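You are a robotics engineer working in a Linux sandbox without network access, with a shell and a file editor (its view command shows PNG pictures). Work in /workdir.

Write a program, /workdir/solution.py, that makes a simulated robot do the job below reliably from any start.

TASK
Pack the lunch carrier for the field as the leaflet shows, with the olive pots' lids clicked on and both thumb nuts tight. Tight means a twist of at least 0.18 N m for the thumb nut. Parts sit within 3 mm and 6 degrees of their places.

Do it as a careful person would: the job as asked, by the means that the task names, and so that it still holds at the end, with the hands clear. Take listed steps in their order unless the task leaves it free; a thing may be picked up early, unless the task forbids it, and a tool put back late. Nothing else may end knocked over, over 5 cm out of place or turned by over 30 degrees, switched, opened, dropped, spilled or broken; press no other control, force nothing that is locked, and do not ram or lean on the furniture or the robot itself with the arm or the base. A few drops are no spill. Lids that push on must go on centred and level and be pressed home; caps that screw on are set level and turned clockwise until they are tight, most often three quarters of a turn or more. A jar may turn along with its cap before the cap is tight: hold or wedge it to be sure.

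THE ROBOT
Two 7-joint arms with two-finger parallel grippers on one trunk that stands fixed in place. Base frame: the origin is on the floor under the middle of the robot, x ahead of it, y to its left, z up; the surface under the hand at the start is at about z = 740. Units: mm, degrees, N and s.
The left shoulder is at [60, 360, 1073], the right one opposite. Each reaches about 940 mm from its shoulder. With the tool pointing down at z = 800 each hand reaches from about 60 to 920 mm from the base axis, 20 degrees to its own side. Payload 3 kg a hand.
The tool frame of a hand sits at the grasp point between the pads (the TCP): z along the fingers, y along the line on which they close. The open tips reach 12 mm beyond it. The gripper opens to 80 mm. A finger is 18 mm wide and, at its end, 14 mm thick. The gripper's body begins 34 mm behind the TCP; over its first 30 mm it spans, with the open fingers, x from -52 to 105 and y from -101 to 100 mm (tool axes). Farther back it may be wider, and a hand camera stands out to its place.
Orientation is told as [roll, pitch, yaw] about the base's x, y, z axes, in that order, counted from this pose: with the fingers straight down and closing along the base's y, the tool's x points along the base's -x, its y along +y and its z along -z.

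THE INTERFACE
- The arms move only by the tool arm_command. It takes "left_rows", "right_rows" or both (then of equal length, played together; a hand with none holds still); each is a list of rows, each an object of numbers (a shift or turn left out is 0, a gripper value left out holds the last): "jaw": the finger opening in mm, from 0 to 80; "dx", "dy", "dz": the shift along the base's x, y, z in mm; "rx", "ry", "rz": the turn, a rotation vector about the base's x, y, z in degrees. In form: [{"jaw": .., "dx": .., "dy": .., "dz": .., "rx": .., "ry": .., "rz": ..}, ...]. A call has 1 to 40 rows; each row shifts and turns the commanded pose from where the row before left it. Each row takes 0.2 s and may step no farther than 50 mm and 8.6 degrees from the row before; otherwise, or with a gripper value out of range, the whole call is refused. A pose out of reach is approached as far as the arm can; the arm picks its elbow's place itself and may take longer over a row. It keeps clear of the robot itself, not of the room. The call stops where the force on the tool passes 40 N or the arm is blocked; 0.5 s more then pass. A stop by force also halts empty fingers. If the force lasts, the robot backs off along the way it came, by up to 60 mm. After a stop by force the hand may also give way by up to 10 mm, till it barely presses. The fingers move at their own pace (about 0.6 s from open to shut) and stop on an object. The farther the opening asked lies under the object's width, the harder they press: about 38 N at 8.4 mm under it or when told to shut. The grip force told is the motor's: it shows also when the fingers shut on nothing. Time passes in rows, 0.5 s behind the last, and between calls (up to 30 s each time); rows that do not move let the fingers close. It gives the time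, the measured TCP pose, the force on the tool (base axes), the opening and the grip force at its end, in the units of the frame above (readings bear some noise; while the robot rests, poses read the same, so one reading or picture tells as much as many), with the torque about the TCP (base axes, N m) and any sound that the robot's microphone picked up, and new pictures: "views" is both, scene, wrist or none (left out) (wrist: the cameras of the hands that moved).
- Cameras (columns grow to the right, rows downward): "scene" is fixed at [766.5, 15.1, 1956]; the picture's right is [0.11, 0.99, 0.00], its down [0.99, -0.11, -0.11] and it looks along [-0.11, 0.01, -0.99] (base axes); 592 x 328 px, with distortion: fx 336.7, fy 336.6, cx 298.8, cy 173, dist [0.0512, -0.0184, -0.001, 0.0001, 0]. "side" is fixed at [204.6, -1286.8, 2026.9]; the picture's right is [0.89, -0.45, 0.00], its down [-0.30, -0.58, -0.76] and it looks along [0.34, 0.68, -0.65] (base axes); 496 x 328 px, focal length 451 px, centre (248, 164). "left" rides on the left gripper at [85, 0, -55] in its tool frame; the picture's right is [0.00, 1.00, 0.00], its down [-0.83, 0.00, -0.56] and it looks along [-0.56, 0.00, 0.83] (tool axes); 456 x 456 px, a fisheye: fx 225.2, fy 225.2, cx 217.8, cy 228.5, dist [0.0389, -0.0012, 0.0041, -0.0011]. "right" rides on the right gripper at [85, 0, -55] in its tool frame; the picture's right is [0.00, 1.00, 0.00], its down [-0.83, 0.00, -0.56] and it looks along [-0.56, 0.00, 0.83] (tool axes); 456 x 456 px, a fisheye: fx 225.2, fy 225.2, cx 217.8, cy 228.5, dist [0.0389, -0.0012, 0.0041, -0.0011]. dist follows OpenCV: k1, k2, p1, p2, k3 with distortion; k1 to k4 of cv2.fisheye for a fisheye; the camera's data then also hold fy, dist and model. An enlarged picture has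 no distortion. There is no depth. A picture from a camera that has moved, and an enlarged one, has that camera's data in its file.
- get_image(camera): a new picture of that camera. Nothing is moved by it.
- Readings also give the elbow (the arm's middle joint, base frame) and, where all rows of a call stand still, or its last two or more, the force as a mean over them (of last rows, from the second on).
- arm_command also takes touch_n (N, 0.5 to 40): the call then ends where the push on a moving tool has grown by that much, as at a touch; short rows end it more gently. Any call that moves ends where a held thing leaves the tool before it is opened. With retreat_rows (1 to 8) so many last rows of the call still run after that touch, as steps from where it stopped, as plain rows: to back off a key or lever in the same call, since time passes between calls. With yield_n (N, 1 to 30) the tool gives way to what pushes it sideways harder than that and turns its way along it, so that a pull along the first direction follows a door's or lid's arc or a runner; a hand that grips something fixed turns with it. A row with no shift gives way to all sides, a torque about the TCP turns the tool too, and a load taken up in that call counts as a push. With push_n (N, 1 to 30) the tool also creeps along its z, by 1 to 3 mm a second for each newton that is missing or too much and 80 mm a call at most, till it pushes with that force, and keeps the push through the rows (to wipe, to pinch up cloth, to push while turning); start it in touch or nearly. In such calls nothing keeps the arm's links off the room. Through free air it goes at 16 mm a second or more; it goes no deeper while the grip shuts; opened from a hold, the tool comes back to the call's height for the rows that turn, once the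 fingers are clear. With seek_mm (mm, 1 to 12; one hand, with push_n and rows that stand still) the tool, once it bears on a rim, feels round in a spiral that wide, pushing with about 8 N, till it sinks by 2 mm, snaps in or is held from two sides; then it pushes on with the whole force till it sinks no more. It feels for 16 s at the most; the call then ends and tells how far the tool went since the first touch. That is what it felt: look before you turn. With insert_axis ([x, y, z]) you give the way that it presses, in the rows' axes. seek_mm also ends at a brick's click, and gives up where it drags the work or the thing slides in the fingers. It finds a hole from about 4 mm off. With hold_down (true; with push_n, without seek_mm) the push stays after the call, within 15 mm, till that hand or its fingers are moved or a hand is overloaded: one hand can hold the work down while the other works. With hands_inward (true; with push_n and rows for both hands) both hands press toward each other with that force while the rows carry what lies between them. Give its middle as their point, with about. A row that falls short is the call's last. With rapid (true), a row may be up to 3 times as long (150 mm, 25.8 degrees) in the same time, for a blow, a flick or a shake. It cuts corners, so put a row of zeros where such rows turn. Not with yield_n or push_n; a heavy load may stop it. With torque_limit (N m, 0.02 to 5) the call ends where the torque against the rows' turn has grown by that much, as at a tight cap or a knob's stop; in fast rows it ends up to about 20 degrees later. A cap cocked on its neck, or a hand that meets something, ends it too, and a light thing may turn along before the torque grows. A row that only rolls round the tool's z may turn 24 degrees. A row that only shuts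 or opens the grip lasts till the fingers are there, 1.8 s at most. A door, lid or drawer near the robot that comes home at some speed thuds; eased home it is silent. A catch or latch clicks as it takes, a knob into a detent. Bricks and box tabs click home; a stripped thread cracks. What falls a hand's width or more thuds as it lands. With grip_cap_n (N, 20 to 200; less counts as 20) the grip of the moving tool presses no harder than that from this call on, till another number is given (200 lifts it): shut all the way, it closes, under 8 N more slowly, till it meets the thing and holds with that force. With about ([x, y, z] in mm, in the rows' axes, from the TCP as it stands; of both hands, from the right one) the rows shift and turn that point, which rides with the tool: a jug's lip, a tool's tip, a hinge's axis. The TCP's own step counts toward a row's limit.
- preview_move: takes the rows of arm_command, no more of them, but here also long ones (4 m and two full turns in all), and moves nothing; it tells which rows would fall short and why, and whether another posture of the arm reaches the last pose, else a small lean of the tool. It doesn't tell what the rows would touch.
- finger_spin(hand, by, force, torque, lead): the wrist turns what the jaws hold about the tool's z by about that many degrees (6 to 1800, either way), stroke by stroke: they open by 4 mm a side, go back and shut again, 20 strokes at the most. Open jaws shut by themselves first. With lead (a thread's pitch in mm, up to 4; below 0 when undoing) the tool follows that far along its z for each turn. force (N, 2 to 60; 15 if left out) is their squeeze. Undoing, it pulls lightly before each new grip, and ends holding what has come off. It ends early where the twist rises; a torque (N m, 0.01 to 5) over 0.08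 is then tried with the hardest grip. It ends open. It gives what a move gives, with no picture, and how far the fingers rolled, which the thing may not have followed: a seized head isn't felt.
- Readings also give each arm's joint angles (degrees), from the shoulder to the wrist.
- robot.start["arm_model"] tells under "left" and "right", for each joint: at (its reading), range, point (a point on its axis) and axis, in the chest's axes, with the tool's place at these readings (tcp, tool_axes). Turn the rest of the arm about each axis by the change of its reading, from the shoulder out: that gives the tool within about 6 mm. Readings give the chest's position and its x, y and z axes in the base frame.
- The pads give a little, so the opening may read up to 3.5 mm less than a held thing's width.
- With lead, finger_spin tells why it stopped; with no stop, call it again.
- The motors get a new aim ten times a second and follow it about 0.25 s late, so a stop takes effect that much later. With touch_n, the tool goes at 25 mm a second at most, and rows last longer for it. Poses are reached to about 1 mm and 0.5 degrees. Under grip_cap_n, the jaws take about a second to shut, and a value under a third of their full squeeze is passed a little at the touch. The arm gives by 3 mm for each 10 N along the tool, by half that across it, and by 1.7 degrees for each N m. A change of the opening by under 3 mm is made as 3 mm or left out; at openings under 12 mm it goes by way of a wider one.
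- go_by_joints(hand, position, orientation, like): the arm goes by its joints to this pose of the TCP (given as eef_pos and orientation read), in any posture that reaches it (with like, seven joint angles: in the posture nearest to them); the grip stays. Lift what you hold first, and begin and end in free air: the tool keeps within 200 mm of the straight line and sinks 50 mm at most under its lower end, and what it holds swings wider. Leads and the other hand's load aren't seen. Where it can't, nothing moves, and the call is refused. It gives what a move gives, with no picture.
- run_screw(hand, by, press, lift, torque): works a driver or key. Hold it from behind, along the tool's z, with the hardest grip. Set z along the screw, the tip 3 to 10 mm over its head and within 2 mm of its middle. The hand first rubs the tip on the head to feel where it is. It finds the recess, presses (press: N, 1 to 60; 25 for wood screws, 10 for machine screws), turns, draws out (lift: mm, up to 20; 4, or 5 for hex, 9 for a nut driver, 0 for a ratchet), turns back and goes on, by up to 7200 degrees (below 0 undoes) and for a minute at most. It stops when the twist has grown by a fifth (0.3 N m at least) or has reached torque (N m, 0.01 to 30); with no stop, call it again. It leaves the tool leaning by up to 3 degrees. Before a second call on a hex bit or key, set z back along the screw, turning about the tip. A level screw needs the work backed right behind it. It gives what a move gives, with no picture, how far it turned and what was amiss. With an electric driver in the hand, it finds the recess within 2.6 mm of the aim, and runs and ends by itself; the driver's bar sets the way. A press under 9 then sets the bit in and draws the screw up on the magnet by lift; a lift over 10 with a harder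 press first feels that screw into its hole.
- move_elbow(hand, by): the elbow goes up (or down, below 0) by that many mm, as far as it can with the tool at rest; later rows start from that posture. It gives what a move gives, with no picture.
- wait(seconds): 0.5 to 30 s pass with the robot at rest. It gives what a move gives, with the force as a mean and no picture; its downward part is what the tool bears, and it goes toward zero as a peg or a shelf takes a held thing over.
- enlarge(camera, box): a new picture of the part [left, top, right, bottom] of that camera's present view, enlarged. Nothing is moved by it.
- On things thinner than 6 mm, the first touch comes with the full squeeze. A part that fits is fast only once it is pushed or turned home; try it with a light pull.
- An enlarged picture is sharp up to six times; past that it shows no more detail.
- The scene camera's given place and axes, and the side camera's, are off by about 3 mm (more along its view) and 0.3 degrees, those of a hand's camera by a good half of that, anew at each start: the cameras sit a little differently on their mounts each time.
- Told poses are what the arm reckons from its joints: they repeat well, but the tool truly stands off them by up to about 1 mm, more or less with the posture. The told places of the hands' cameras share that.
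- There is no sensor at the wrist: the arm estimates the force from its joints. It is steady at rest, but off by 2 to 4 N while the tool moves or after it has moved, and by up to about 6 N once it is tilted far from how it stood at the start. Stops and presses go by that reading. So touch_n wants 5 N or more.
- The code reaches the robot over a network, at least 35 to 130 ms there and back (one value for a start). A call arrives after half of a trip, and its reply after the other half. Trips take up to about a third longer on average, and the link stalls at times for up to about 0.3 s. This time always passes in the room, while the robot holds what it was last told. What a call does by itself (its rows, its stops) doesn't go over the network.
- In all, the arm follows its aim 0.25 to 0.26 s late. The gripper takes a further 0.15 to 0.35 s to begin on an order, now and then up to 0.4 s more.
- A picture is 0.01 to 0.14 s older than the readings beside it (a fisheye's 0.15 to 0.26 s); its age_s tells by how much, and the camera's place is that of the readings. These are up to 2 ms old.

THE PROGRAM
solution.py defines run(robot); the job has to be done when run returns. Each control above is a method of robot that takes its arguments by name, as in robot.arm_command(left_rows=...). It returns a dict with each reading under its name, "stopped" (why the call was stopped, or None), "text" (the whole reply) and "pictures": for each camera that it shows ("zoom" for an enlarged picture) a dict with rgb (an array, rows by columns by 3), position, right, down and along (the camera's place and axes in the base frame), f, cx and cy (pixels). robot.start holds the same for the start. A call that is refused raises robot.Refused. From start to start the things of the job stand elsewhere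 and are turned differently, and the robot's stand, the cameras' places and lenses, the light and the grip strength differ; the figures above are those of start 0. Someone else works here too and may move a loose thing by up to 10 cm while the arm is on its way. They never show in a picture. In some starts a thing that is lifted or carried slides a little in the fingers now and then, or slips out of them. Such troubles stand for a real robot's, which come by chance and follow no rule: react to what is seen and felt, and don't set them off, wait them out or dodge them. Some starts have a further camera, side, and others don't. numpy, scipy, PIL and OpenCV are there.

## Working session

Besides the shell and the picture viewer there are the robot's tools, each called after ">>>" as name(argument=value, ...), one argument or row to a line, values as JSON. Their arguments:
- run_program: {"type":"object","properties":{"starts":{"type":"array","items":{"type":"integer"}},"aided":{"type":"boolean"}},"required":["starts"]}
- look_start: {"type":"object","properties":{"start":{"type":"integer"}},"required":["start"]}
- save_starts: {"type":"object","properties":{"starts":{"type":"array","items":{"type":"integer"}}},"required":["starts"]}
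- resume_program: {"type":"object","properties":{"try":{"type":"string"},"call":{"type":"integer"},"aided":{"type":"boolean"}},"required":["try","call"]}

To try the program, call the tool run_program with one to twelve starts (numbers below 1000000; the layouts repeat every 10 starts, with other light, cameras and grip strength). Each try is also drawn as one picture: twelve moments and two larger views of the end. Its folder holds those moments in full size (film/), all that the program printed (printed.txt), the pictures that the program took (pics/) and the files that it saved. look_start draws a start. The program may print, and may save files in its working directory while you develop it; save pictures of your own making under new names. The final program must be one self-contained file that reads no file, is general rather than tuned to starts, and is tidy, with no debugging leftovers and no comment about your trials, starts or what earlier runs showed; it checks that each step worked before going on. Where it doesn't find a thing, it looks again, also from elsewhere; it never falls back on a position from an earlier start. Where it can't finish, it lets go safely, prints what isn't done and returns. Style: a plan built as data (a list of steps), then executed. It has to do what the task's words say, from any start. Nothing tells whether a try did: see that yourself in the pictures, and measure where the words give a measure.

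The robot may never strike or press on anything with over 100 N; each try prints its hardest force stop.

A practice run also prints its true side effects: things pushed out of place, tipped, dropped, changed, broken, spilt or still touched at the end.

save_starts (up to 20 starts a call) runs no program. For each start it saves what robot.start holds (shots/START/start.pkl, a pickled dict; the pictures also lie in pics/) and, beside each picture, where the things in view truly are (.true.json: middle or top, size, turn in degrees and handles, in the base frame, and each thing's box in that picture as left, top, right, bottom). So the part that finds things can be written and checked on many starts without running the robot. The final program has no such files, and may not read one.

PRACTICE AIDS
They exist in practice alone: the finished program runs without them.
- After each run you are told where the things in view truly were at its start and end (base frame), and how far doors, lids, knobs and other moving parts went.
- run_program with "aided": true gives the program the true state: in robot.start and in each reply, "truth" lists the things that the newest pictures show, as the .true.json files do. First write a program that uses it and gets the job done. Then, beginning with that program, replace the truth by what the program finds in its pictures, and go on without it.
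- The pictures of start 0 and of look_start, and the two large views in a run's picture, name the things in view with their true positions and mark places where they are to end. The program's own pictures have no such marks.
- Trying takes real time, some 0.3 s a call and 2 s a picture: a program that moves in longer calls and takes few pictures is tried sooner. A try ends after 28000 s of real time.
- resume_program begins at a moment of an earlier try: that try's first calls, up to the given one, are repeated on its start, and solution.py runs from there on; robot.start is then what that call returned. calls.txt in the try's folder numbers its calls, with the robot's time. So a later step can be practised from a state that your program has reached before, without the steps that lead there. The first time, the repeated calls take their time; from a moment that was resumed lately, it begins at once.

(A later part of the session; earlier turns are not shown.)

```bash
        for shift in SEARCH:
            goal = pose(shift) @ seat @ arm.grip
            height = arm.place[2] - origin(goal)[2]
            arm.settle(raised(goal, height))
            arm.lower(height, 4)
            height = arm.place[2] - origin(goal)[2]
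            if height < -2.8:
                raise Trouble(f"the {kind.name} meets nothing in its seat")
            if height < 1.8:
                return
            arm.shift(8 * UP)
            self.allow_for_sliding(arm)
        raise Trouble(f"the {kind.name} doesn't go into its seat")

    def release(self, arm):
        kind, carried_here = arm.held, arm.grip is not None
        arm.held = arm.grip = None
        if carried_here:
            arm.shift(2 * UP)
        arm.jaw(kind.jaws[3])
        arm.rise()

    def set_down(self, arm, near, arms=None):
        """Sets the held part down on a free place of the table."""
        kind, place = arm.held, self.free_place(arm, near, arms or [arm])
        arm.travel(place @ arm.grip)
        arm.descend(raised(place @ arm.grip, 20))
        arm.lower(20, 12)
        self.release(arm)
        self.astray.remove(kind)
        self.loose.append(Thing(kind, place))

    def stand_up(self, arm, near, arms):
        """Tips the held, fallen handle well past its balance, just over the table, and lets it settle on its bar."""
        grip, place = arm.grip, self.free_place(arm, near, arms, TIPPED)
        arm.travel(place @ grip)
        arm.go(raised(place @ TIPPED @ grip, 60), step=20)
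        arm.go(place @ TIPPED @ grip, step=10)
        self.release(arm)
        arm.go(arm.overhead(place @ grip))
        self.loose.append(Thing(HANDLE, place @ pose((0, 25, 0))))

    def move_aside(self, arm, thing, near, arms):
        grip, thing.pose = self.choose_grip(arm, thing.kind, thing.kind.grips, [(thing.pose, thing.opening)], thing)
        self.lift(arm, thing, grip)
        (self.stand_up if thing.kind is FALLEN_HANDLE else self.set_down)(arm, near, arms)

'''),
(('    def put(self','    def seat(self'),'''    def put(self, arm, step):
        """Brings a part to its seat, and sets it right until a look shows that it sits there."""
        kind = step.kind
        self.locate(arm, step.on)
        thing = self.seek_on_carrier(arm, step) if kind in self.astray else None
        for _ in range(6):
            taker, thing = (arm, thing) if thing else self.find(arm, kind)
            grip = None
            if taker is arm and thing.kind is kind:
                with suppress(Trouble):
                    stations = [(self.seat(step), max(kind.jaws[2:]) - 2), (thing.pose, thing.opening)]
                    grip, seat, thing.pose = self.choose_grip(arm, kind, kind.grips, stations, thing)
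            if grip is None:
                self.move_aside(taker, thing, arm.shoulder + [600, 0, 0], [arm, taker])
                thing = None
                continue
            self.lift(arm, thing, grip)
            self.insert(arm, seat)
            self.release(arm)
            thing = self.look_at_seat(arm, step)
            self.astray.remove(kind)
            if apart(thing.place, origin(self.seat(step))) < step.within:
                self.packed[step.name] = thing
                for hand in self.arms.values():
                    hand.floor = max(hand.floor, thing.place[2] + kind.height + 16)
                return
        raise Trouble(f"the {kind.name} doesn't stay in its place")

'''),
('''        """The step's part as it stands in or beside its seat; None if it isn't there."""''','''        """The step's part as it stands in or beside its seat."""'''),
('''        return None if found is None else Thing(step.kind, found)

    def slide''','''        if found is None:
            raise Trouble(f"the {step.kind.name} isn't in its seat")
        return Thing(step.kind, found)

    def slide'''),
('''[(tin.pose, 14)], tin)
        self.take(arm, Thing(tin.kind, facing), grip, tin.kind.jaws[0])''','''[(tin.pose, tin.opening)], tin)
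        self.take(arm, Thing(tin.kind, facing), grip)'''),
('TRIES = 8\n','TRIES = 8\nTIPPED = pose((0, 0, 52), (-55, 0, 0))      # how a fallen handle is held before it is let go\n'),
('except (Trouble, robot.Refused) as trouble:\n        print(trouble)\n        packer.let_go()\n','except Trouble as trouble:\n        print(trouble)\n'),
)
sub('a_geometry.py',('import itertools\n','import itertools\nfrom contextlib import suppress\n'))
s=open('debug.py').read().replace('KINDS + (STUD,)','KINDS + (STUD, FALLEN_HANDLE)'); open('debug.py','w').write(s)
s=open('show.py').read().replace('KINDS+(STUD,)','KINDS+(STUD,FALLEN_HANDLE)'); open('show.py','w').write(s)
E
cd /workdir && dev/build.sh dev/debug.py && cat > tmp/fh.py <<'E'
import sys,time; sys.path.insert(0,'/workdir/dev')
from data import *; from prog import *
np.set_printoptions(precision=1, suppress=True, linewidth=200)
for run in ['027_start%d'%i for i in (0,1,2,3,5,6)]:
    for e in log(run):
        if e['name']!='view': continue
        t=e['truth']; t=t['things'] if isinstance(t,dict) else t
        h=[o for o in t if 'handle' in o['name']]
        P=Picture(picdata(run,e),e['camera']); mid=np.r_[P.eye[:2]+[70,0],740]; wood=wood_tone(P,mid); out=[]
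        for k in (HANDLE,FALLEN_HANDLE):
            for s,th in spot(P,wood,k,mid,0.7*(P.eye[2]-740)):
                f,sc=fit(P,k.outline,th.pose,12,(0,1,5)); out.append(f"{k.name[:4]} {s:.2f} {origin(f)[:2]} {bearing(f[:3,0]):.0f} fit {sc:.2f}")
        near=h and apart(h[0]['centre'],mid)<270
        if out or near: print(run[-1],e['npic'],[(o['centre'][:2],o['yaw'],o['tilt']) for o in h],out)
E
python3 tmp/fh.py
```

```text
1325 solution.py
0 53 [([706.0, 202.0], -64.0, 98)] ['fall 0.74 [498.1 271.1] 118 fit 0.15', 'fall 0.70 [512.3 225.8] 124 fit 0.16', 'fall 0.63 [610.4 354.3] 96 fit 0.20', 'fall 0.71 [612.2 214.5] -137 fit 0.28', 'fall 0.68 [610.8 277.4] 87 fit 0.20', 'fall 0.66 [617.5 207.2] 107 fit 0.18', 'fall 1.29 [690.8 193.6] -64 fit 0.68', 'fall 0.75 [698.5 270.2] 111 fit 0.38', 'fall 0.70 [710.2 461.9] -99 fit 0.19', 'fall 0.75 [723.9 220. ] 117 fit 0.31', 'fall 0.74 [740.3 190.2] 102 fit 0.26', 'fall 1.04 [737.2 440.7] -74 fit 0.24', 'fall 0.67 [805.8 543.2] 173 fit 0.22', 'fall 0.66 [830.9 391.8] 26 fit 0.21', 'fall 0.76 [836.3 534.6] 140 fit 0.23', 'fall 0.71 [852.1 268.3] -118 fit 0.31', 'fall 0.63 [875.5 206. ] -42 fit 0.23', 'fall 0.71 [876.1 473.1] 92 fit 0.21', 'fall 0.60 [878.6 313.6] -132 fit 0.18', 'fall 0.70 [912.1 185.2] -20 fit 0.19']
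0 54 [([706.0, 202.0], -64.0, 98)] ['fall 0.78 [486.3 106.6] 134 fit 0.07', 'fall 0.69 [495.   63.8] 129 fit 0.13', 'fall 0.60 [558.3   9.3] 90 fit 0.25', 'fall 0.60 [558.3   9.3] 90 fit 0.25', 'fall 0.60 [558.3   9.3] 90 fit 0.25', 'fall 0.60 [558.3   9.3] 90 fit 0.25', 'fall 0.60 [558.3   9.3] 90 fit 0.25', 'fall 0.60 [558.3   9.3] 90 fit 0.25', 'fall 0.60 [558.3   9.3] 90 fit 0.25', 'fall 0.68 [593.6 -47.1] -53 fit 0.17', 'fall 0.65 [601.7 351.9] 80 fit 0.17', 'fall 0.70 [610.8 283.9] 83 fit 0.27', 'fall 0.66 [639.9  10.1] 142 fit 0.24', 'fall 1.30 [692.4 197.1] -64 fit 0.74', 'fall 0.60 [769.9 381.4] -11 fit 0.22', 'fall 0.69 [810.4 390.4] 31 fit 0.28', 'fall 0.61 [852.6 246.9] -89 fit 0.26']
0 55 [([706.0, 202.0], -64.0, 98)] ['fall 0.67 [421.6 192.5] 110 fit 0.20', 'fall 0.64 [622.3  16.8] 163 fit 0.30', 'fall 1.29 [693.6 195.5] -64 fit 0.70', 'fall 0.63 [707.4 434.4] -95 fit 0.23', 'fall 0.66 [710.  450.8] -102 fit 0.21', 'fall 0.70 [719.5 197.7] 114 fit 0.28', 'fall 0.65 [728.2 503.4] -115 fit 0.20', 'fall 0.76 [736.1 394.1] -53 fit 0.21', 'fall 0.71 [760.2 381.3] -3 fit 0.21', 'fall 0.75 [826.  394.8] 26 fit 0.26', 'fall 0.68 [855.6 230.3] -72 fit 0.31']
0 56 [([706.0, 202.0], -64.0, 98)] ['fall 0.86 [ 526.6 -288.2] 68 fit 0.15', 'fall 0.77 [ 521.4 -168.4] 101 fit 0.21', 'fall 0.76 [ 585.4 -194.8] -71 fit 0.21', 'fall 0.76 [ 617.2 -177.1] 152 fit 0.20', 'fall 0.84 [ 622.6 -199.4] 69 fit 0.17', 'fall 0.96 [ 645.4 -630.7] -160 fit 0.15', 'fall 0.93 [ 683.  -207.9] -45 fit 0.15', 'fall 0.75 [ 699.2 -156. ] 168 fit 0.24', 'fall 1.01 [ 700.8 -630.1] 159 fit 0.17', 'fall 1.03 [ 712.  -242.9] -41 fit 0.26', 'fall 0.74 [ 706.3 -171.8] 117 fit 0.26', 'fall 1.05 [ 773.7 -252.1] -53 fit 0.21', 'fall 0.99 [ 780.9 -630.1] 168 fit 0.18', 'fall 1.00 [ 794.2 -265.7] -21 fit 0.23',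 'fall 1.13 [ 799.8 -151.1] -155 fit 0.21', 'fall 0.63 [ 811.1 -409. ] -4 fit 0.14', 'fall 0.92 [ 827.6 -631.3] 160 fit 0.19', 'fall 0.97 [ 870.7 -269.5] 27 fit 0.15', 'fall 0.93 [ 875.2 -144.2] 149 fit 0.21', 'fall 0.98 [ 895.1 -171.6] 113 fit 0.27', 'fall 0.95 [ 882.7 -219.4] 72 fit 0.20', 'fall 0.75 [ 956.7 -309.1] -69 fit 0.25', 'fall 0.70 [ 947.7 -361.4] -82 fit 0.27', 'fall 0.80 [ 977.1 -451.9] -70 fit 0.22']
0 57 [([706.0, 202.0], -64.0, 98)] ['fall 0.70 [ 479.3 -246.5] 65 fit 0.00', 'fall 0.70 [ 479.3 -244.5] 65 fit 0.00', 'fall 0.70 [ 479.3 -242.5] 70 fit 0.00', 'fall 0.70 [ 479.3 -240.5] 70 fit 0.00', 'fall 0.70 [ 479.3 -238.5] 70 fit 0.00', 'fall 0.70 [ 481.3 -250.5] 75 fit 0.00', 'fall 0.70 [ 481.3 -248.5] 75 fit 0.00', 'fall 0.70 [ 481.3 -246.5] 75 fit 0.00', 'fall 0.70 [ 481.3 -244.5] 70 fit 0.00', 'fall 0.70 [ 481.3 -242.5] 70 fit 0.00', 'fall 0.70 [ 481.3 -240.5] 70 fit 0.00', 'fall 0.70 [ 481.3 -238.5] 70 fit 0.00', 'fall 0.70 [ 483.3 -246.5] 80 fit 0.00', 'fall 0.70 [ 483.3 -244.5] 80 fit 0.00', 'fall 0.70 [ 483.3 -242.5] 80 fit 0.00', 'fall 0.70 [ 489.3 -214.5] 80 fit 0.00', 'fall 0.80 [489.4 -37. ] 133 fit 0.11', 'fall 0.74 [ 485.6 -116.2] 42 fit 0.11', 'fall 0.63 [ 598.8 -180.6] -146 fit 0.23', 'fall 0.63 [ 614.5 -188. ] 60 fit 0.20', 'fall 0.79 [ 684.7 -199.2] -47 fit 0.19', 'fall 0.71 [ 685.4 -165.3] -130 fit 0.22', 'fall 0.70 [ 701.4 -227.9] -44 fit 0.22', 'fall 0.68 [ 709.4 -180.9] 134 fit 0.18', 'fall 0.64 [ 733.3 -206.7] -69 fit 0.20', 'fall 1.03 [ 761.4 -189.8] -118 fit 0.20', 'fall 1.07 [ 778.1 -241. ] -73 fit 0.29', 'fall 0.96 [ 799.  -153.3] -151 fit 0.18', 'fall 1.16 [ 801.  -271.1] -23 fit 0.19', 'fall 0.68 [ 818.5 -338.3] -179 fit 0.24', 'fall 1.15 [ 818.1 -272.1] 2 fit 0.22', 'fall 0.87 [ 859.8 -145.4] 159 fit 0.16', 'fall 1.19 [ 892.2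 -248.8] 63 fit 0.28', 'fall 1.17 [ 878.2 -196.5] 101 fit 0.22', 'fall 0.82 [982.7 -60.8] -158 fit 0.22']
0 58 [([706.0, 202.0], -64.0, 98)] ['fall 0.70 [ 491.1 -511.4] -90 fit 0.41', 'fall 0.70 [ 491.1 -511.4] -90 fit 0.41', 'fall 0.70 [ 491.2 -509.8] -90 fit 0.41', 'fall 0.70 [ 491.2 -509.5] -90 fit 0.41', 'fall 0.70 [ 491.2 -509.5] -90 fit 0.41', 'fall 0.70 [ 491.7 -499.4] -90 fit 0.40', 'fall 0.70 [ 491.7 -499.3] -90 fit 0.40', 'fall 0.88 [ 512.7 -451.1] 117 fit 0.20', 'fall 0.79 [ 608.9 -167.2] -152 fit 0.20', 'fall 0.75 [ 609.5 -202.6] 30 fit 0.16', 'fall 0.64 [612.8 -10.6] 177 fit 0.26', 'fall 0.78 [ 684.  -168.1] -130 fit 0.23', 'fall 0.88 [ 686.1 -184.8] -63 fit 0.27', 'fall 1.04 [ 705.2 -236.9] -42 fit 0.24', 'fall 0.74 [ 709.4 -173.3] 117 fit 0.24', 'fall 1.06 [ 764.4 -187.2] -126 fit 0.19', 'fall 1.14 [ 770.3 -249.4] -58 fit 0.26', 'fall 0.85 [783.2 -39.5] -35 fit 0.21', 'fall 0.96 [ 806.5 -137.7] -162 fit 0.18', 'fall 0.67 [ 825.6 -408.6] 152 fit 0.18', 'fall 0.66 [ 812.8 -340.1] -176 fit 0.20', 'fall 1.16 [ 859.3 -260.9] 30 fit 0.21']
1 51 [([674.0, 168.0], -90.0, 0)] ['hand 1.00 [674.  166.1] 89 fit 0.66', 'fall 0.69 [491.7 434.1] 100 fit 0.00', 'fall 0.69 [495.7 372.1] 95 fit 0.00', 'fall 0.74 [490.8 279.8] 135 fit 0.21', 'fall 0.65 [513.  223.7] 125 fit 0.17', 'fall 0.64 [562.8 188.4] 90 fit 0.26', 'fall 0.65 [590.8 230.3] 115 fit 0.17', 'fall 0.90 [632. 137.] -90 fit 0.31', 'fall 0.87 [681.2 160.8] 74 fit 0.28', 'fall 0.67 [731.  494.3] -107 fit 0.20', 'fall 0.80 [762.3 468.2] -68 fit 0.25', 'fall 0.70 [770.9 412.4] -25 fit 0.21', 'fall 0.70 [785.5 406.9] -9 fit 0.16', 'fall 0.69 [845.2 237.2] -62 fit 0.23', 'fall 0.69 [855.4 563.2] 149 fit 0.23', 'fall 0.75 [853.9 418.3] 34 fit 0.21', 'fall 0.65 [885.7 202. ] -33 fit 0.25', 'fall 0.65 [894.1 521.1] 107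 fit 0.22', 'fall 0.75 [968.2 274.2] 106 fit 0.16']
1 52 [([674.0, 168.0], -90.0, 0)] ['hand 1.00 [674.4 165.7] 89 fit 0.66', 'fall 0.75 [496.5 111. ] 119 fit 0.10', 'fall 0.68 [512.1  48.6] 122 fit 0.16', 'fall 0.64 [563.5 226.3] 90 fit 0.29', 'fall 0.70 [ 580.7 -106.1] -70 fit 0.22', 'fall 0.70 [595.7 212.2] 50 fit 0.15', 'fall 0.67 [ 604.7 -117.2] 42 fit 0.19', 'fall 0.65 [603.8 338.7] 52 fit 0.22', 'fall 0.71 [618.5 -49.2] 161 fit 0.27', 'fall 0.70 [632.8 -59.2] 139 fit 0.24', 'fall 0.63 [632.5 139.6] -91 fit 0.29', 'fall 0.73 [655.  100.1] -76 fit 0.21', 'fall 0.83 [ 668.7 -160.3] 116 fit 0.20', 'fall 0.83 [680.4 167.5] 75 fit 0.27', 'fall 0.84 [680.5 172.6] 102 fit 0.24', 'fall 0.63 [688.5 331.5] -52 fit 0.20', 'fall 0.60 [714.9 332.6] 48 fit 0.19', 'fall 0.72 [742.7 -87.3] 151 fit 0.21', 'fall 0.61 [849.5  87.1] 170 fit 0.28']
1 53 [([674.0, 168.0], -90.0, 0)] ['hand 0.99 [673.9 166. ] 89 fit 0.64', 'fall 0.68 [430.9 164.6] 90 fit 0.19', 'fall 0.79 [630.  118.5] -97 fit 0.24', 'fall 0.75 [689.2 158.5] 75 fit 0.28', 'fall 0.75 [688.9 161.7] 104 fit 0.24', 'fall 0.61 [697.5 343.3] -121 fit 0.20', 'fall 0.60 [733.4 447.6] -90 fit 0.22', 'fall 0.83 [780.2 407. ] -9 fit 0.24', 'fall 0.81 [806.6 405.4] 14 fit 0.24', 'fall 0.69 [844.7 232.8] -60 fit 0.31']
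1 54 [([674.0, 168.0], -90.0, 0)] ['fall 0.79 [ 507.1 -254. ] 103 fit 0.26', 'fall 0.76 [ 524.2 -332.6] 97 fit 0.20', 'fall 0.68 [ 526.3 -186.9] 96 fit 0.25', 'fall 0.88 [ 641.4 -127.5] -122 fit 0.24', 'fall 0.82 [ 656.2 -175.4] 95 fit 0.27', 'fall 0.97 [ 665.4 -635.1] 160 fit 0.16', 'fall 0.98 [ 700.4 -638.3] 156 fit 0.17', 'fall 0.81 [ 730.5 -109.7] -77 fit 0.31', 'fall 0.78 [ 746.5 -132.1] 31 fit 0.16', 'fall 1.01 [ 767.1 -257.8] -75 fit 0.21', 'fall 1.01 [ 769.2 -639.2] 159 fit 0.17', 'fall 1.06 [ 791.2 -190.6] -121 fit 0.24', 'fall 0.94 [ 789.3 -288.2] -25 fit 0.20', 'fall 0.60 [ 818.9 -396.8] -147 fit 0.18', 'fall 1.07 [ 821.4 -170.9] -151 fit 0.16', 'fall 0.96 [ 849.2 -307.1] 13 fit 0.17', 'fall 0.63 [ 852.1 -456.4] 2 fit 0.12', 'fall 0.95 [ 849.1 -307.1] 13 fit 0.18', 'fall 0.61 [ 857.6 -385.2] -180 fit 0.18', 'fall 0.97 [ 875.3 -171.9] 148 fit 0.23', 'fall 0.88 [ 882.5 -305.2] 46 fit 0.14', 'fall 1.05 [ 886.7 -253. ] 65 fit 0.19', 'fall 1.07 [ 901.8 -211.8] 104 fit 0.24', 'fall 0.67 [ 982.1 -338.9] -98 fit 0.17', 'fall 0.77 [ 988.7 -418.9] -74 fit 0.23']
1 55 [([674.0, 168.0], -90.0, 0)] ['fall 0.69 [ 488.1 -120. ] 43 fit 0.10', 'fall 0.73 [497.8 -45.4] 124 fit 0.14', 'fall 0.74 [ 579.9 -103.5] -80 fit 0.20', 'fall 0.69 [ 630.7 -168.8] -83 fit 0.24', 'fall 0.69 [633.1  86.1] -13 fit 0.19', 'fall 0.72 [ 641.1 -128.7] -124 fit 0.20', 'fall 0.73 [ 664.9 -168.6] 66 fit 0.18', 'fall 0.70 [ 661.8 -147.4] 131 fit 0.18', 'fall 0.79 [ 753.3 -293.3] -61 fit 0.18', 'fall 1.22 [ 772.3 -208.3] -126 fit 0.24', 'fall 1.16 [ 811.3 -296.1] -24 fit 0.20', 'fall 0.79 [829.4 -46.4] 22 fit 0.25', 'fall 1.14 [ 839.7 -303. ] 23 fit 0.24', 'fall 0.91 [ 886.8 -173.6] 131 fit 0.17', 'fall 1.19 [ 893.  -287.8] 54 fit 0.27', 'fall 1.19 [ 887.3 -231.1] 95 fit 0.22', 'fall 0.61 [ 953.2 -134.3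] -86 fit 0.29']
1 56 [([674.0, 168.0], -90.0, 0)] ['fall 0.86 [ 512.3 -457.3] 117 fit 0.17', 'fall 0.60 [557.8 -71.2] 90 fit 0.26', 'fall 0.60 [557.6 -57.8] 90 fit 0.27', 'fall 0.60 [557.1 -57.7] 91 fit 0.26', 'fall 0.60 [557.1 -57.7] 91 fit 0.26', 'fall 0.60 [557.7 -57.6] 90 fit 0.26', 'fall 0.60 [557.7 -57.6] 90 fit 0.27', 'fall 0.60 [557.8 -57.5] 90 fit 0.26', 'fall 0.61 [ 557.8 -148.8] 90 fit 0.25', 'fall 0.61 [ 557.7 -148.9] 90 fit 0.25', 'fall 0.61 [ 557.7 -148.9] 90 fit 0.25', 'fall 0.65 [609.9 -82.8] 144 fit 0.22', 'fall 0.80 [ 630.  -144.6] -141 fit 0.18', 'fall 0.79 [ 660.8 -187.2] 70 fit 0.19', 'fall 0.80 [ 653.6 -150.1] 124 fit 0.24', 'fall 0.73 [727.  -96.2] -77 fit 0.17', 'fall 1.10 [ 764.6 -235.8] -95 fit 0.27', 'fall 1.12 [ 769.3 -212.8] -122 fit 0.21', 'fall 0.80 [776.  -56.8] -39 fit 0.22', 'fall 0.96 [ 786.3 -281.8] -34 fit 0.18', 'fall 1.04 [ 821.3 -160.5] -166 fit 0.21', 'fall 1.15 [ 850.5 -287.3] 8 fit 0.16']
2 53 [([689.0, 195.0], -95.0, 0)] ['hand 1.00 [690.4 194. ] 85 fit 0.63', 'fall 0.66 [479.9 498. ] 100 fit 0.00', 'fall 0.69 [489.9 436. ] 95 fit 0.00', 'fall 0.64 [493.9 376. ] 90 fit 0.00', 'fall 0.72 [496.6 277.7] 126 fit 0.19', 'fall 0.65 [515.3 218.6] 125 fit 0.19', 'fall 0.80 [586.6 216. ] 67 fit 0.21', 'fall 0.79 [699.4 177.2] 67 fit 0.27', 'fall 0.66 [760.  488.5] -85 fit 0.21', 'fall 0.84 [779.5 410.6] -9 fit 0.21', 'fall 0.70 [801.4 222.4] -60 fit 0.20', 'fall 0.77 [793.7 256.5] -119 fit 0.27', 'fall 0.74 [817.5 195.3] -61 fit 0.31', 'fall 0.68 [840.4 180.7] -20 fit 0.19', 'fall 0.72 [850.3 419.5] 24 fit 0.20', 'fall 0.71 [873.3 434.2] 46 fit 0.19', 'fall 0.70 [898.3 176. ] 41 fit 0.15', 'fall 0.70 [898.6 176. ] 41 fit 0.16', 'fall 0.70 [898.5 175.9] 41 fit 0.16', 'fall 0.70 [899.7 175.5] 41 fit 0.16', 'fall 0.70 [898.8 175.9] 41 fit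 0.16', 'fall 0.70 [900.1 175.5] 41 fit 0.17', 'fall 0.70 [900.8 175.2] 41 fit 0.16', 'fall 0.70 [899.3 175.6] 41 fit 0.16', 'fall 0.70 [899.8 175.6] 41 fit 0.17', 'fall 0.70 [890.8 186.5] 31 fit 0.18', 'fall 0.70 [898.9 175.8] 41 fit 0.16', 'fall 0.63 [906.5 299.9] 140 fit 0.19', 'fall 0.71 [910.4 246.5] 109 fit 0.21', 'fall 0.75 [930.5 207.4] 73 fit 0.24']
2 54 [([689.0, 195.0], -95.0, 0)] ['hand 1.00 [690.  192.4] 85 fit 0.64', 'fall 0.72 [496.1 106.2] 124 fit 0.17', 'fall 0.76 [583.3 214.4] 52 fit 0.16', 'fall 0.67 [612.3 -30. ] -26 fit 0.20', 'fall 0.88 [ 619.7 -126.2] 144 fit 0.22', 'fall 0.61 [634.5 271.2] 54 fit 0.19', 'fall 0.81 [700.4 200.8] 107 fit 0.27', 'fall 0.67 [789.9 232.2] -91 fit 0.24', 'fall 0.71 [801.  201.9] -53 fit 0.27', 'fall 0.65 [895.7 297.8] 165 fit 0.16', 'fall 0.77 [927.5 229.7] 72 fit 0.27', 'fall 0.73 [920.5 274.7] 117 fit 0.17']
2 55 [([689.0, 195.0], -95.0, 0)] ['hand 0.98 [689.5 194.1] 85 fit 0.58', 'fall 0.67 [431.2 162.5] 90 fit 0.20', 'fall 0.64 [560.3 221.5] 90 fit 0.26', 'fall 0.62 [616.1  38.2] 178 fit 0.29', 'fall 0.77 [704.8 186.5] 70 fit 0.27', 'fall 0.76 [776.5 406.6] 2 fit 0.22', 'fall 0.70 [790.5 227.2] -80 fit 0.26', 'fall 0.70 [790.1 227. ] -83 fit 0.27', 'fall 0.71 [799.  270.1] -119 fit 0.31', 'fall 0.70 [802.7 201.9] -48 fit 0.25', 'fall 0.78 [806.  407.7] 9 fit 0.25']
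2 56 [([689.0, 195.0], -95.0, 0)] ['fall 0.72 [ 499.1 -216. ] 113 fit 0.25', 'fall 0.67 [ 516.5 -268.9] 117 fit 0.15', 'fall 0.62 [ 523.  -326.6] 97 fit 0.27', 'fall 0.62 [ 559.9 -365.6] 90 fit 0.22', 'fall 0.88 [ 587.5 -145.9] -60 fit 0.30', 'fall 0.77 [ 601.8 -120. ] 169 fit 0.27', 'fall 0.83 [ 622.  -145.7] 68 fit 0.25', 'fall 0.95 [ 644.6 -634.8] -159 fit 0.15', 'fall 0.79 [ 657.5 -193.7] -73 fit 0.24', 'fall 0.95 [ 657.7 -631. ] -161 fit 0.16', 'fall 0.79 [ 662.3 -214. ] -3 fit 0.13', 'fall 0.82 [ 685.2 -180.6] 130 fit 0.22', 'fall 0.99 [ 702.2 -635. ] 158 fit 0.17', 'fall 0.98 [ 719.6 -633. ] 171 fit 0.16', 'fall 0.97 [ 767.  -635.7] 159 fit 0.15', 'fall 1.14 [ 750.  -253.9] -69 fit 0.20', 'fall 1.11 [ 770.8 -202.1] -119 fit 0.23', 'fall 0.72 [ 783.9 -421.6] -134 fit 0.19', 'fall 0.94 [ 788.5 -631.2] 162 fit 0.16', 'fall 1.11 [ 794.1 -181. ] -156 fit 0.19', 'fall 0.75 [ 814.8 -403. ] -164 fit 0.17', 'fall 0.86 [ 838.3 -310.5] 10 fit 0.17', 'fall 0.64 [ 825.2 -462.7] -35 fit 0.15', 'fall 0.73 [ 854.9 -404.3] 161 fit 0.17', 'fall 0.90 [ 852.8 -305.5] 24 fit 0.18', 'fall 0.95 [ 856.3 -171.8] 148 fit 0.25', 'fall 1.01 [ 864.4 -270.5] 59 fit 0.18', 'fall 1.03 [ 887.7 -212.2] 107 fit 0.26', 'fall 0.75 [ 928.3 -323.6] -83 fit 0.25', 'fall 0.76 [ 918.  -252.2] -97 fit 0.31', 'fall 0.74 [ 990.4 -357.8] -14 fit 0.20']
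2 57 [([689.0, 195.0], -95.0, 0)] ['fall 0.70 [ 480.6 -248.8] 70 fit 0.00', 'fall 0.70 [ 480.6 -246.8] 65 fit 0.00', 'fall 0.70 [ 482.6 -252.8] 80 fit 0.00', 'fall 0.70 [ 482.6 -250.8] 75 fit 0.00', 'fall 0.70 [ 482.6 -248.8] 75 fit 0.00', 'fall 0.70 [ 482.6 -246.8] 75 fit 0.00', 'fall 0.70 [ 482.6 -244.8] 70 fit 0.00', 'fall 0.70 [ 482.6 -242.8] 70 fit 0.00', 'fall 0.82 [485.  -38.4] 131 fit 0.06', 'fall 0.72 [ 485.8 -124.2] 57 fit 0.01', 'fall 0.72 [ 585.8 -156.8] -59 fit 0.21', 'fall 0.62 [592.8 -10.8] -106 fit 0.24', 'fall 0.64 [602.6  96. ] 50 fit 0.20', 'fall 0.68 [ 609.2 -114.7] 161 fit 0.15', 'fall 0.73 [ 661.4 -175.6] -122 fit 0.17', 'fall 0.80 [ 651.5 -203.7] -8 fit 0.22', 'fall 0.75 [ 684.5 -180.1] 81 fit 0.19', 'fall 1.19 [ 757.5 -213.5] -124 fit 0.21', 'fall 1.07 [ 769.7 -267.2] -78 fit 0.32', 'fall 1.16 [ 796.1 -300.6] -22 fit 0.18', 'fall 1.10 [ 807.8 -301.5] -0 fit 0.25', 'fall 0.80 [835.7 -49.3] 20 fit 0.22', 'fall 1.14 [ 827.2 -306.1] 23 fit 0.22', 'fall 0.93 [ 859.4 -182.2] 149 fit 0.22', 'fall 1.18 [ 881.9 -289.1] 56 fit 0.25', 'fall 1.17 [ 874.6 -243.1] 95 fit 0.27', 'fall 0.61 [ 922.8 -218.9] -97 fit 0.26', 'fall 0.61 [ 925.4 -198.2] -97 fit 0.27', 'fall 0.73 [937.9 -96. ] -97 fit 0.30', 'fall 0.73 [939.1 -85. ] -97 fit 0.29', 'fall 0.61 [ 950.7 -149.8] -111 fit 0.29', 'fall 0.78 [947.5 -16.2] -97 fit 0.37', 'fall 0.82 [1010.1 -110.7] -22 fit 0.23']
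< truncated lines 19-22 >
...'fall 0.70 [858.2 228.6] 31 fit 0.23']
3 55 [([712.0, 206.0], -47.0, 98)] ['fall 0.78 [ 526.  -324.3] 97 fit 0.20', 'fall 0.79 [ 514.6 -257.4] 60 fit 0.16', 'fall 0.73 [ 522.3 -182.8] 110 fit 0.13', 'fall 0.85 [ 615.6 -234.4] -43 fit 0.19', 'fall 0.83 [ 615.4 -198.5] -176 fit 0.21', 'fall 0.77 [ 623.1 -244.3] 0 fit 0.13', 'fall 0.94 [ 635.6 -625.1] -162 fit 0.15', 'fall 0.68 [ 659.6 -111.3] -174 fit 0.24', 'fall 0.99 [ 669.5 -630.5] 163 fit 0.15', 'fall 0.67 [ 687.2 -256.8] 5 fit 0.16', 'fall 0.84 [ 690.3 -221.1] 135 fit 0.24', 'fall 0.83 [ 689.8 -229.5] 100 fit 0.24', 'fall 1.02 [ 700.3 -630.4] 164 fit 0.16', 'fall 1.03 [ 768.4 -210.2] -77 fit 0.17', 'fall 0.94 [ 783.8 -630. ] 161 fit 0.17', 'fall 1.07 [ 775.  -218.9] -54 fit 0.21', 'fall 0.98 [ 790.6 -126.2] -124 fit 0.29', 'fall 0.97 [ 799.3 -123.8] -144 fit 0.20', 'fall 0.98 [ 827.9 -628.6] -160 fit 0.18', 'fall 0.63 [ 836.7 -347.1] 178 fit 0.22', 'fall 0.60 [ 820.3 -416. ] -7 fit 0.18', 'fall 0.92 [ 878. -238.] 34 fit 0.15', 'fall 0.70 [ 882.1 -189.5] 79 fit 0.22', 'fall 0.95 [ 925.7 -195.2] 88 fit 0.23', 'fall 0.69 [ 978.5 -286.2] -22 fit 0.16']
3 56 [([712.0, 206.0], -47.0, 98)] ['fall 0.70 [ 479.4 -245.6] 65 fit 0.00', 'fall 0.70 [ 479.4 -243.6] 70 fit 0.00', 'fall 0.70 [ 479.4 -241.6] 70 fit 0.00', 'fall 0.70 [ 479.4 -239.6] 70 fit 0.00', 'fall 0.70 [ 481.4 -249.6] 75 fit 0.00', 'fall 0.70 [ 481.4 -247.6] 75 fit 0.00', 'fall 0.70 [ 481.4 -245.6] 70 fit 0.00', 'fall 0.70 [ 481.4 -243.6] 70 fit 0.00', 'fall 0.70 [ 481.4 -241.6] 70 fit 0.00', 'fall 0.70 [ 481.4 -239.6] 70 fit 0.00', 'fall 0.70 [ 481.4 -237.6] 70 fit 0.00', 'fall 0.70 [ 481.4 -235.6] 65 fit 0.00', 'fall 0.70 [ 483.4 -247.6] 80 fit 0.00', 'fall 0.70 [ 483.4 -245.6] 80 fit 0.00', 'fall 0.70 [ 483.4 -243.6] 80 fit 0.00', 'fall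 0.70 [ 483.4 -241.6] 80 fit 0.00', 'fall 0.70 [ 483.4 -239.6] 75 fit 0.00', 'fall 0.70 [ 489.4 -215.6] 80 fit 0.00', 'fall 0.73 [ 488.9 -114.8] 44 fit 0.09', 'fall 0.78 [489.7 -37.2] 134 fit 0.10', 'fall 0.60 [ 612.5 -235.2] -39 fit 0.19', 'fall 0.69 [ 625.5 -217.5] 71 fit 0.20', 'fall 0.70 [ 617.  -191.6] 174 fit 0.18', 'fall 0.61 [639.6 -60.9] -89 fit 0.24', 'fall 0.80 [ 685.9 -247.8] 7 fit 0.20', 'fall 0.69 [ 697.4 -210.5] 153 fit 0.18', 'fall 0.94 [ 781.7 -179.3] -109 fit 0.23', 'fall 1.08 [ 786.4 -215.1] -68 fit 0.31', 'fall 0.94 [ 811.  -109.8] -162 fit 0.17', 'fall 1.16 [ 827.4 -240. ] 2 fit 0.18', 'fall 0.80 [ 876.6 -113.3] 150 fit 0.16', 'fall 1.18 [ 879.  -221.5] 75 fit 0.23', 'fall 1.17 [ 883.9 -161.3] 107 fit 0.17', 'fall 0.60 [925.6 -57.9] -98 fit 0.26', 'fall 0.64 [952.3  29.8] -109 fit 0.24']
3 57 [([712.0, 206.0], -47.0, 98)] ['fall 0.70 [ 359.1 -375.8] 65 fit 0.00', 'fall 0.70 [ 361.1 -379.8] 75 fit 0.00', 'fall 0.70 [ 361.1 -377.8] 75 fit 0.00', 'fall 0.70 [ 361.1 -375.8] 75 fit 0.00', 'fall 0.70 [ 361.1 -373.8] 70 fit 0.00', 'fall 0.70 [ 361.1 -371.8] 70 fit 0.00', 'fall 0.70 [ 361.1 -369.8] 70 fit 0.00', 'fall 0.70 [ 363.1 -375.8] 80 fit 0.00', 'fall 0.70 [ 363.1 -373.8] 80 fit 0.00', 'fall 0.70 [ 363.1 -371.8] 80 fit 0.00', 'fall 0.70 [ 363.1 -369.8] 80 fit 0.00', 'fall 0.70 [ 363.1 -367.8] 75 fit 0.00', 'fall 0.70 [ 493.2 -507.2] -90 fit 0.42', 'fall 0.70 [ 493.2 -507.2] -90 fit 0.42', 'fall 0.70 [ 493.2 -507.2] -90 fit 0.42', 'fall 0.70 [ 493.2 -507.2] -90 fit 0.42', 'fall 0.70 [ 493.2 -507.2] -90 fit 0.42', 'fall 0.70 [ 493.2 -507.2] -90 fit 0.42', 'fall 0.78 [ 504.4 -473.4] 57 fit 0.18', 'fall 0.81 [ 512.5 -452. ] 119 fit 0.17', 'fall 0.60 [ 558.1 -346.2] 90 fit 0.23', 'fall 0.60 [ 558.1 -346.2] 90 fit 0.23', 'fall 0.60 [ 558.1 -346.2] 90 fit 0.23',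 'fall 0.60 [ 558.1 -346.2] 90 fit 0.23', 'fall 0.60 [ 558.1 -346.2] 90 fit 0.23', 'fall 0.84 [ 617.6 -239.9] -48 fit 0.22', 'fall 0.80 [ 604.6 -206.9] -174 fit 0.20', 'fall 0.68 [ 666.3 -228.8] -62 fit 0.19', 'fall 0.67 [674.  -43.7] 130 fit 0.26', 'fall 0.81 [ 687.3 -235.5] 134 fit 0.21', 'fall 0.84 [ 697.1 -240.1] 91 fit 0.20', 'fall 1.13 [ 763.9 -170.1] -110 fit 0.23', 'fall 1.18 [ 771.2 -211.7] -58 fit 0.28', 'fall 0.75 [764.8 -33.4] -21 fit 0.17', 'fall 1.02 [ 788.1 -229.1] -27 fit 0.21', 'fall 0.86 [ 806.7 -105.7] -146 fit 0.13', 'fall 0.96 [ 862.1 -225.6] 29 fit 0.19']
5 50 [([720.0, 178.0], -82.0, 0)] ['hand 0.95 [718.3 177.6] 98 fit 0.63', 'fall 0.70 [491.1 432.9] 100 fit 0.00', 'fall 0.70 [495.1 366.9] 90 fit 0.00', 'fall 0.80 [490.4 280.6] 136 fit 0.20', 'fall 0.67 [560.9 330.5] 90 fit 0.33', 'fall 0.65 [560.9 387.6] 90 fit 0.30', 'fall 0.81 [566.7 366.7] 70 fit 0.20', 'fall 0.68 [631.7 148.8] -143 fit 0.25', 'fall 0.85 [730.3 163. ] 78 fit 0.31', 'fall 0.99 [734.3 455.7] -76 fit 0.28', 'fall 0.74 [787.5 312.6] -113 fit 0.29', 'fall 0.72 [812.6 256.1] -66 fit 0.35', 'fall 0.70 [829.2 239.2] -34 fit 0.22', 'fall 0.70 [828.9 239.1] -34 fit 0.23', 'fall 0.70 [829.3 239.2] -34 fit 0.22', 'fall 0.70 [829.1 239. ] -34 fit 0.23', 'fall 0.70 [829.6 238.7] -34 fit 0.23', 'fall 0.70 [829.5 238.7] -34 fit 0.23', 'fall 0.70 [844.3 230.6] -33 fit 0.21', 'fall 0.70 [829.  238.7] -35 fit 0.23', 'fall 0.70 [831.7 231.4] -31 fit 0.27', 'fall 0.70 [832.6 230.7] -30 fit 0.28', 'fall 0.70 [829.  238.8] -35 fit 0.23', 'fall 0.70 [832.6 230.6] -30 fit 0.28', 'fall 0.73 [839.4 397.4] -137 fit 0.24', 'fall 0.72 [837.9 534. ] 143 fit 0.23', 'fall 0.68 [858.1 234. ] -2 fit 0.23', 'fall 0.70 [899.5 245.5] 25 fit 0.22', 'fall 0.70 [886.3 241.7] 36 fit 0.22', 'fall 0.70 [899.  245.5] 25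 fit 0.21', 'fall 0.70 [886.5 241.8] 37 fit 0.22', 'fall 0.70 [886.2 241.7] 37 fit 0.22', 'fall 0.71 [912.9 309.1] 111 fit 0.24', 'fall 0.75 [909.9 273.8] 80 fit 0.27']
5 51 [([720.0, 178.0], -82.0, 0)] ['hand 0.95 [718.6 177.2] 98 fit 0.69', 'fall 0.67 [492.7  39.4] 54 fit 0.12', 'fall 0.76 [494.9 109. ] 119 fit 0.09', 'fall 0.69 [619.4 -86.5] -37 fit 0.28', 'fall 0.67 [657.4 -27.4] 145 fit 0.25', 'fall 0.63 [681.4 353.9] 71 fit 0.23', 'fall 0.81 [729.8 179.6] 79 fit 0.22', 'fall 0.68 [745.2 390.4] -37 fit 0.27', 'fall 0.65 [783.7 382. ] 178 fit 0.23', 'fall 0.69 [793.1 263.9] -51 fit 0.31', 'fall 1.10 [ 818.4 -140.5] -147 fit 0.29', 'fall 0.62 [841.4  93.2] 123 fit 0.18']
5 52 [([720.0, 178.0], -82.0, 0)] ['hand 0.92 [718.4 177.6] 98 fit 0.58', 'fall 0.66 [417.2 200.2] 118 fit 0.22', 'fall 0.67 [430.2 156.8] 90 fit 0.25', 'fall 0.62 [555.4 362.8] 92 fit 0.20', 'fall 0.73 [557.4 325.7] 90 fit 0.27', 'fall 0.68 [636.2 -18.7] 167 fit 0.33', 'fall 0.72 [708.1 432.2] -94 fit 0.23', 'fall 0.79 [742.3 181.4] 98 fit 0.41', 'fall 0.77 [744.7 393.4] -46 fit 0.22', 'fall 0.71 [793.4 261.4] -57 fit 0.31', 'fall 0.78 [810.9 390.8] -157 fit 0.24']
5 53 [([720.0, 178.0], -82.0, 0)] ['fall 0.75 [ 519.  -240.3] 118 fit 0.18', 'fall 0.75 [ 530.5 -318.9] 113 fit 0.12', 'fall 0.74 [ 529.9 -290.4] 68 fit 0.16', 'fall 0.64 [ 528.  -187.9] 104 fit 0.18', 'fall 0.60 [ 565.4 -149.5] 90 fit 0.25', 'fall 0.76 [ 624.3 -200.1] -85 fit 0.21', 'fall 0.96 [ 648.7 -634.7] -160 fit 0.16', 'fall 0.79 [ 638.6 -225.1] 2 fit 0.14', 'fall 0.79 [ 651.1 -209.8] 98 fit 0.19', 'fall 0.79 [ 662.9 -112.5] -144 fit 0.24', 'fall 0.96 [ 668.  -629.9] -163 fit 0.18', 'fall 0.99 [ 702.8 -633.1] 159 fit 0.19', 'fall 0.99 [ 725.5 -636.1] 158 fit 0.17', 'fall 1.00 [ 752.4 -200.2] -114 fit 0.29', 'fall 0.96 [ 746.1 -229.8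] -35 fit 0.21', 'fall 0.99 [ 786.9 -633.2] 163 fit 0.18', 'fall 0.91 [ 785.7 -226.2] -28 fit 0.24', 'fall 0.80 [ 812.5 -162.8] -107 fit 0.25', 'fall 0.61 [ 789.8 -397.6] 8 fit 0.15', 'fall 0.91 [ 800.3 -225.7] -41 fit 0.27', 'fall 0.99 [ 840.7 -249.8] 1 fit 0.30', 'fall 0.83 [ 918.7 -243.9] 41 fit 0.13', 'fall 0.77 [ 912.6 -204.5] 74 fit 0.21', 'fall 0.85 [ 951.4 -296.9] -84 fit 0.30', 'fall 0.77 [ 982.1 -435.9] -73 fit 0.23']
5 54 [([720.0, 178.0], -82.0, 0)] ['fall 0.75 [494.8 -40.8] 122 fit 0.10', 'fall 0.64 [ 488.8 -116.9] 41 fit 0.10', 'fall 0.63 [ 516.6 -103.4] 122 fit 0.14', 'fall 0.64 [617.1 -85. ] -45 fit 0.23', 'fall 0.70 [ 631.4 -184.3] -130 fit 0.20', 'fall 0.62 [640.2 123.4] -23 fit 0.24', 'fall 0.74 [ 649.6 -197.1] 66 fit 0.25', 'fall 0.97 [ 746.6 -215.8] -44 fit 0.25', 'fall 1.03 [ 758.4 -198.5] -123 fit 0.33', 'fall 0.84 [ 796.6 -168.7] -118 fit 0.23', 'fall 0.69 [ 811.2 -327.3] 172 fit 0.26', 'fall 1.00 [ 830.5 -241.3] -53 fit 0.33', 'fall 0.99 [ 826.  -134.7] -157 fit 0.18', 'fall 0.73 [850.1 -47. ] 17 fit 0.24', 'fall 1.12 [ 848.6 -248.7] -16 fit 0.21', 'fall 0.65 [899.4 -31.8] 34 fit 0.23', 'fall 0.64 [884.3 -36. ] 24 fit 0.25', 'fall 0.79 [ 903.  -107.5] 134 fit 0.18', 'fall 1.10 [ 933.1 -217.6] 72 fit 0.29', 'fall 1.06 [ 914.2 -171.2] 110 fit 0.24', 'fall 0.65 [ 961.1 -208.4] 94 fit 0.31']
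5 55 [([720.0, 178.0], -82.0, 0)] ['fall 0.70 [ 493.6 -509.1] -90 fit 0.41', 'fall 0.70 [ 493.6 -509.1] -90 fit 0.41', 'fall 0.86 [ 515.3 -451.1] 117 fit 0.22', 'fall 0.63 [ 559.5 -304.8] 90 fit 0.22', 'fall 0.71 [ 623.5 -198.4] -124 fit 0.24', 'fall 0.73 [ 630.7 -210.2] 1 fit 0.21', 'fall 0.64 [636.  -51.6] 172 fit 0.24', 'fall 0.73 [ 644.  -186.7] 124 fit 0.23', 'fall 0.97 [ 738.1 -193.5] -125 fit 0.22', 'fall 0.87 [ 740.1 -225.9] -36 fit 0.20', 'fall 0.85 [ 795.2 -167.9] -128 fit 0.22', 'fall 0.80 [795.1 -58.3] -29 fit 0.21', 'fall 0.92 [ 806.3 -231.3] -45 fit 0.31', 'fall 0.84 [ 805.1 -128.7] -144 fit 0.16', 'fall 0.66 [ 793.8 -391.8] -29 fit 0.16', 'fall 0.92 [ 834.  -118.6] -157 fit 0.20', 'fall 0.96 [ 850.8 -266.7] -3 fit 0.19']
6 53 [([697.0, 157.0], -73.0, 98)] ['fall 0.70 [489.7 448.3] 100 fit 0.00', 'fall 0.70 [491.7 434.3] 95 fit 0.00', 'fall 0.70 [493.7 372.3] 85 fit 0.00', 'fall 0.80 [489.6 283. ] 135 fit 0.19', 'fall 0.70 [490.7 206.1] 53 fit 0.06', 'fall 0.62 [561.5 278.1] 90 fit 0.27', 'fall 0.64 [591.4 305.7] 123 fit 0.13', 'fall 0.69 [602.1 203.7] 91 fit 0.21', 'fall 0.74 [665.6 222.3] 123 fit 0.29', 'fall 0.70 [685.9 160.1] -75 fit 0.32', 'fall 0.70 [685.9 160.1] -75 fit 0.32', 'fall 0.70 [685.9 160.1] -75 fit 0.32', 'fall 0.69 [702.9 102. ] -75 fit 0.34', 'fall 1.20 [710.9 159.1] 106 fit 0.56', 'fall 0.69 [767.6 251.1] -91 fit 0.24', 'fall 0.73 [775.5 266.2] -128 fit 0.28', 'fall 0.74 [788.6 199.1] -72 fit 0.34', 'fall 0.70 [807.7 183.4] -22 fit 0.30', 'fall 0.70 [807.3 183.9] -24 fit 0.30', 'fall 0.65 [813.  357.4] -31 fit 0.21', 'fall 0.99 [824.8 482.8] -145 fit 0.23', 'fall 0.61 [826.4 394.5] -66 fit 0.22', 'fall 0.76 [848.1 344.1] 172 fit 0.19', 'fall 0.70 [866.7 162.5] 21 fit 0.20', 'fall 0.70 [860.2 177.3] 15 fit 0.18', 'fall 0.70 [866.7 163. ]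 20 fit 0.20', 'fall 0.70 [861.9 174.5] 9 fit 0.19', 'fall 0.70 [866.7 162.5] 21 fit 0.20', 'fall 0.70 [861.  176.4] 14 fit 0.18', 'fall 0.70 [866.5 163.7] 20 fit 0.19', 'fall 0.75 [891.3 198.8] 71 fit 0.19', 'fall 0.74 [890.6 242.8] 104 fit 0.23', 'fall 0.64 [924.6 492.5] 139 fit 0.22', 'fall 0.65 [962.7 437.4] 104 fit 0.22']
6 54 [([697.0, 157.0], -73.0, 98)] ['fall 0.70 [484.3 234.9] 100 fit 0.00', 'fall 0.88 [481.3 181.1] 114 fit 0.00', 'fall 0.80 [486.7 114.9] 136 fit 0.10', 'fall 0.89 [500.  57.] 82 fit 0.28', 'fall 0.88 [538.4 121.2] 81 fit 0.22', 'fall 0.67 [562.7 312.7] 90 fit 0.32', 'fall 0.71 [591.7 297.5] 64 fit 0.18', 'fall 0.63 [603.2 199.1] 55 fit 0.20', 'fall 0.67 [628.8 -88.1] -10 fit 0.27', 'fall 0.68 [687.2 166.6] -76 fit 0.29', 'fall 0.62 [707.2 101.5] -71 fit 0.26', 'fall 1.18 [712. 160.] 107 fit 0.53', 'fall 0.71 [772.6 212.2] -59 fit 0.27', 'fall 0.66 [795.8 285.7] -128 fit 0.30', 'fall 0.67 [805.5 360. ] -54 fit 0.25', 'fall 0.69 [872.4 346.3] -157 fit 0.29', 'fall 0.73 [885.  219.4] 67 fit 0.24', 'fall 0.60 [953.4 -30.2] -91 fit 0.29', 'fall 0.92 [991.2 117. ] -174 fit 0.13']
6 55 [([697.0, 157.0], -73.0, 98)] ['fall 0.65 [363.6 383. ] 100 fit 0.00', 'fall 0.66 [369.6 357. ] 100 fit 0.00', 'fall 0.62 [377.6 271. ] 95 fit 0.00', 'fall 0.61 [377.6 295. ] 95 fit 0.00', 'fall 0.69 [413.6 212.8] 132 fit 0.25', 'fall 0.67 [430.2 160.9] 91 fit 0.21', 'fall 0.68 [558.4 133.2] 89 fit 0.26', 'fall 0.61 [655.  -22.7] 158 fit 0.32', 'fall 1.02 [719.  160.3] 107 fit 0.33', 'fall 0.72 [774.5 211.3] -57 fit 0.31', 'fall 0.68 [777.3 267.8] -129 fit 0.27', 'fall 0.64 [783.4 398.1] -75 fit 0.22', 'fall 0.73 [800.5 359.4] -63 fit 0.22']
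6 56 [([697.0, 157.0], -73.0, 98)] ['fall 0.71 [ 503.1 -217.2] 115 fit 0.18', 'fall 0.67 [ 519.7 -269. ] 119 fit 0.13', 'fall 0.62 [ 531.7 -325.8] 112 fit 0.11', 'fall 0.63 [ 566.5 -224.7] 90 fit 0.30', 'fall 0.76 [ 595.1 -240.2] 120 fit 0.19', 'fall 0.76 [ 607.2 -244.8] 58 fit 0.17', 'fall 0.99 [ 657.3 -633.9] 167 fit 0.16', 'fall 0.66 [ 641.7 -117.7] 10 fit 0.30', 'fall 0.66 [ 673.9 -102. ] 46 fit 0.29', 'fall 1.03 [ 682.7 -632.7] 171 fit 0.18', 'fall 0.77 [ 696.1 -242.1] -44 fit 0.22', 'fall 0.75 [ 687.5 -213.8] -173 fit 0.19', 'fall 1.03 [ 706.6 -635.6] 157 fit 0.16', 'fall 0.76 [ 709.  -223.6] 127 fit 0.22', 'fall 0.74 [ 723.4 -293.2] -37 fit 0.15', 'fall 0.72 [ 744.9 -264. ] 99 fit 0.16', 'fall 1.14 [ 790. -241.] -85 fit 0.20', 'fall 1.13 [ 795.4 -252.5] -65 fit 0.23', 'fall 0.90 [ 803.7 -632.7] -161 fit 0.16', 'fall 0.61 [ 814.4 -451.6] 1 fit 0.14', 'fall 0.92 [ 824.9 -279.5] -10 fit 0.15', 'fall 1.16 [ 837.2 -163.2] -152 fit 0.19', 'fall 0.88 [ 855.5 -276.4] 12 fit 0.14', 'fall 0.88 [ 901.7 -284.4] 23 fit 0.13', 'fall 1.14 [ 909.7 -237.9] 74 fit 0.26']
6 57 [([697.0, 157.0], -73.0, 98)] ['fall 0.79 [495.7 -40.9] 123 fit 0.09', 'fall 0.64 [ 489.6 -119.6] 41 fit 0.10', 'fall 0.65 [ 517.2 -103.5] 122 fit 0.12', 'fall 0.67 [ 566.3 -254.5] 90 fit 0.31', 'fall 0.72 [ 597.8 -235.8] 62 fit 0.18', 'fall 0.80 [ 596.6 -218.3] 128 fit 0.14', 'fall 0.64 [615.7 -66. ] -90 fit 0.24', 'fall 0.75 [ 692.8 -219.5] -125 fit 0.21', 'fall 0.76 [ 694. -252.] -48 fit 0.26', 'fall 0.82 [ 723.3 -289.1] -9 fit 0.21', 'fall 0.73 [ 741.7 -260.4] 118 fit 0.16', 'fall 1.16 [ 795.3 -195. ] -122 fit 0.21', 'fall 0.71 [842.6 -44.8] 30 fit 0.18', 'fall 1.15 [ 847.  -283.5] -2 fit 0.19', 'fall 1.13 [ 867.4 -285.9] 24 fit 0.18', 'fall 0.94 [ 901.5 -149.1] 136 fit 0.13', 'fall 1.18 [ 921.1 -270.2] 61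 fit 0.23', 'fall 1.19 [ 911.2 -209.3] 99 fit 0.23', 'fall 0.73 [955.2 -38.2] -91 fit 0.25', 'fall 0.71 [947.9 -78.8] -79 fit 0.25', 'fall 0.71 [949.7 -88.5] -79 fit 0.25', 'fall 0.61 [ 983.1 -177.9] -91 fit 0.21', 'fall 0.60 [ 993.7 -220.2] -89 fit 0.24']
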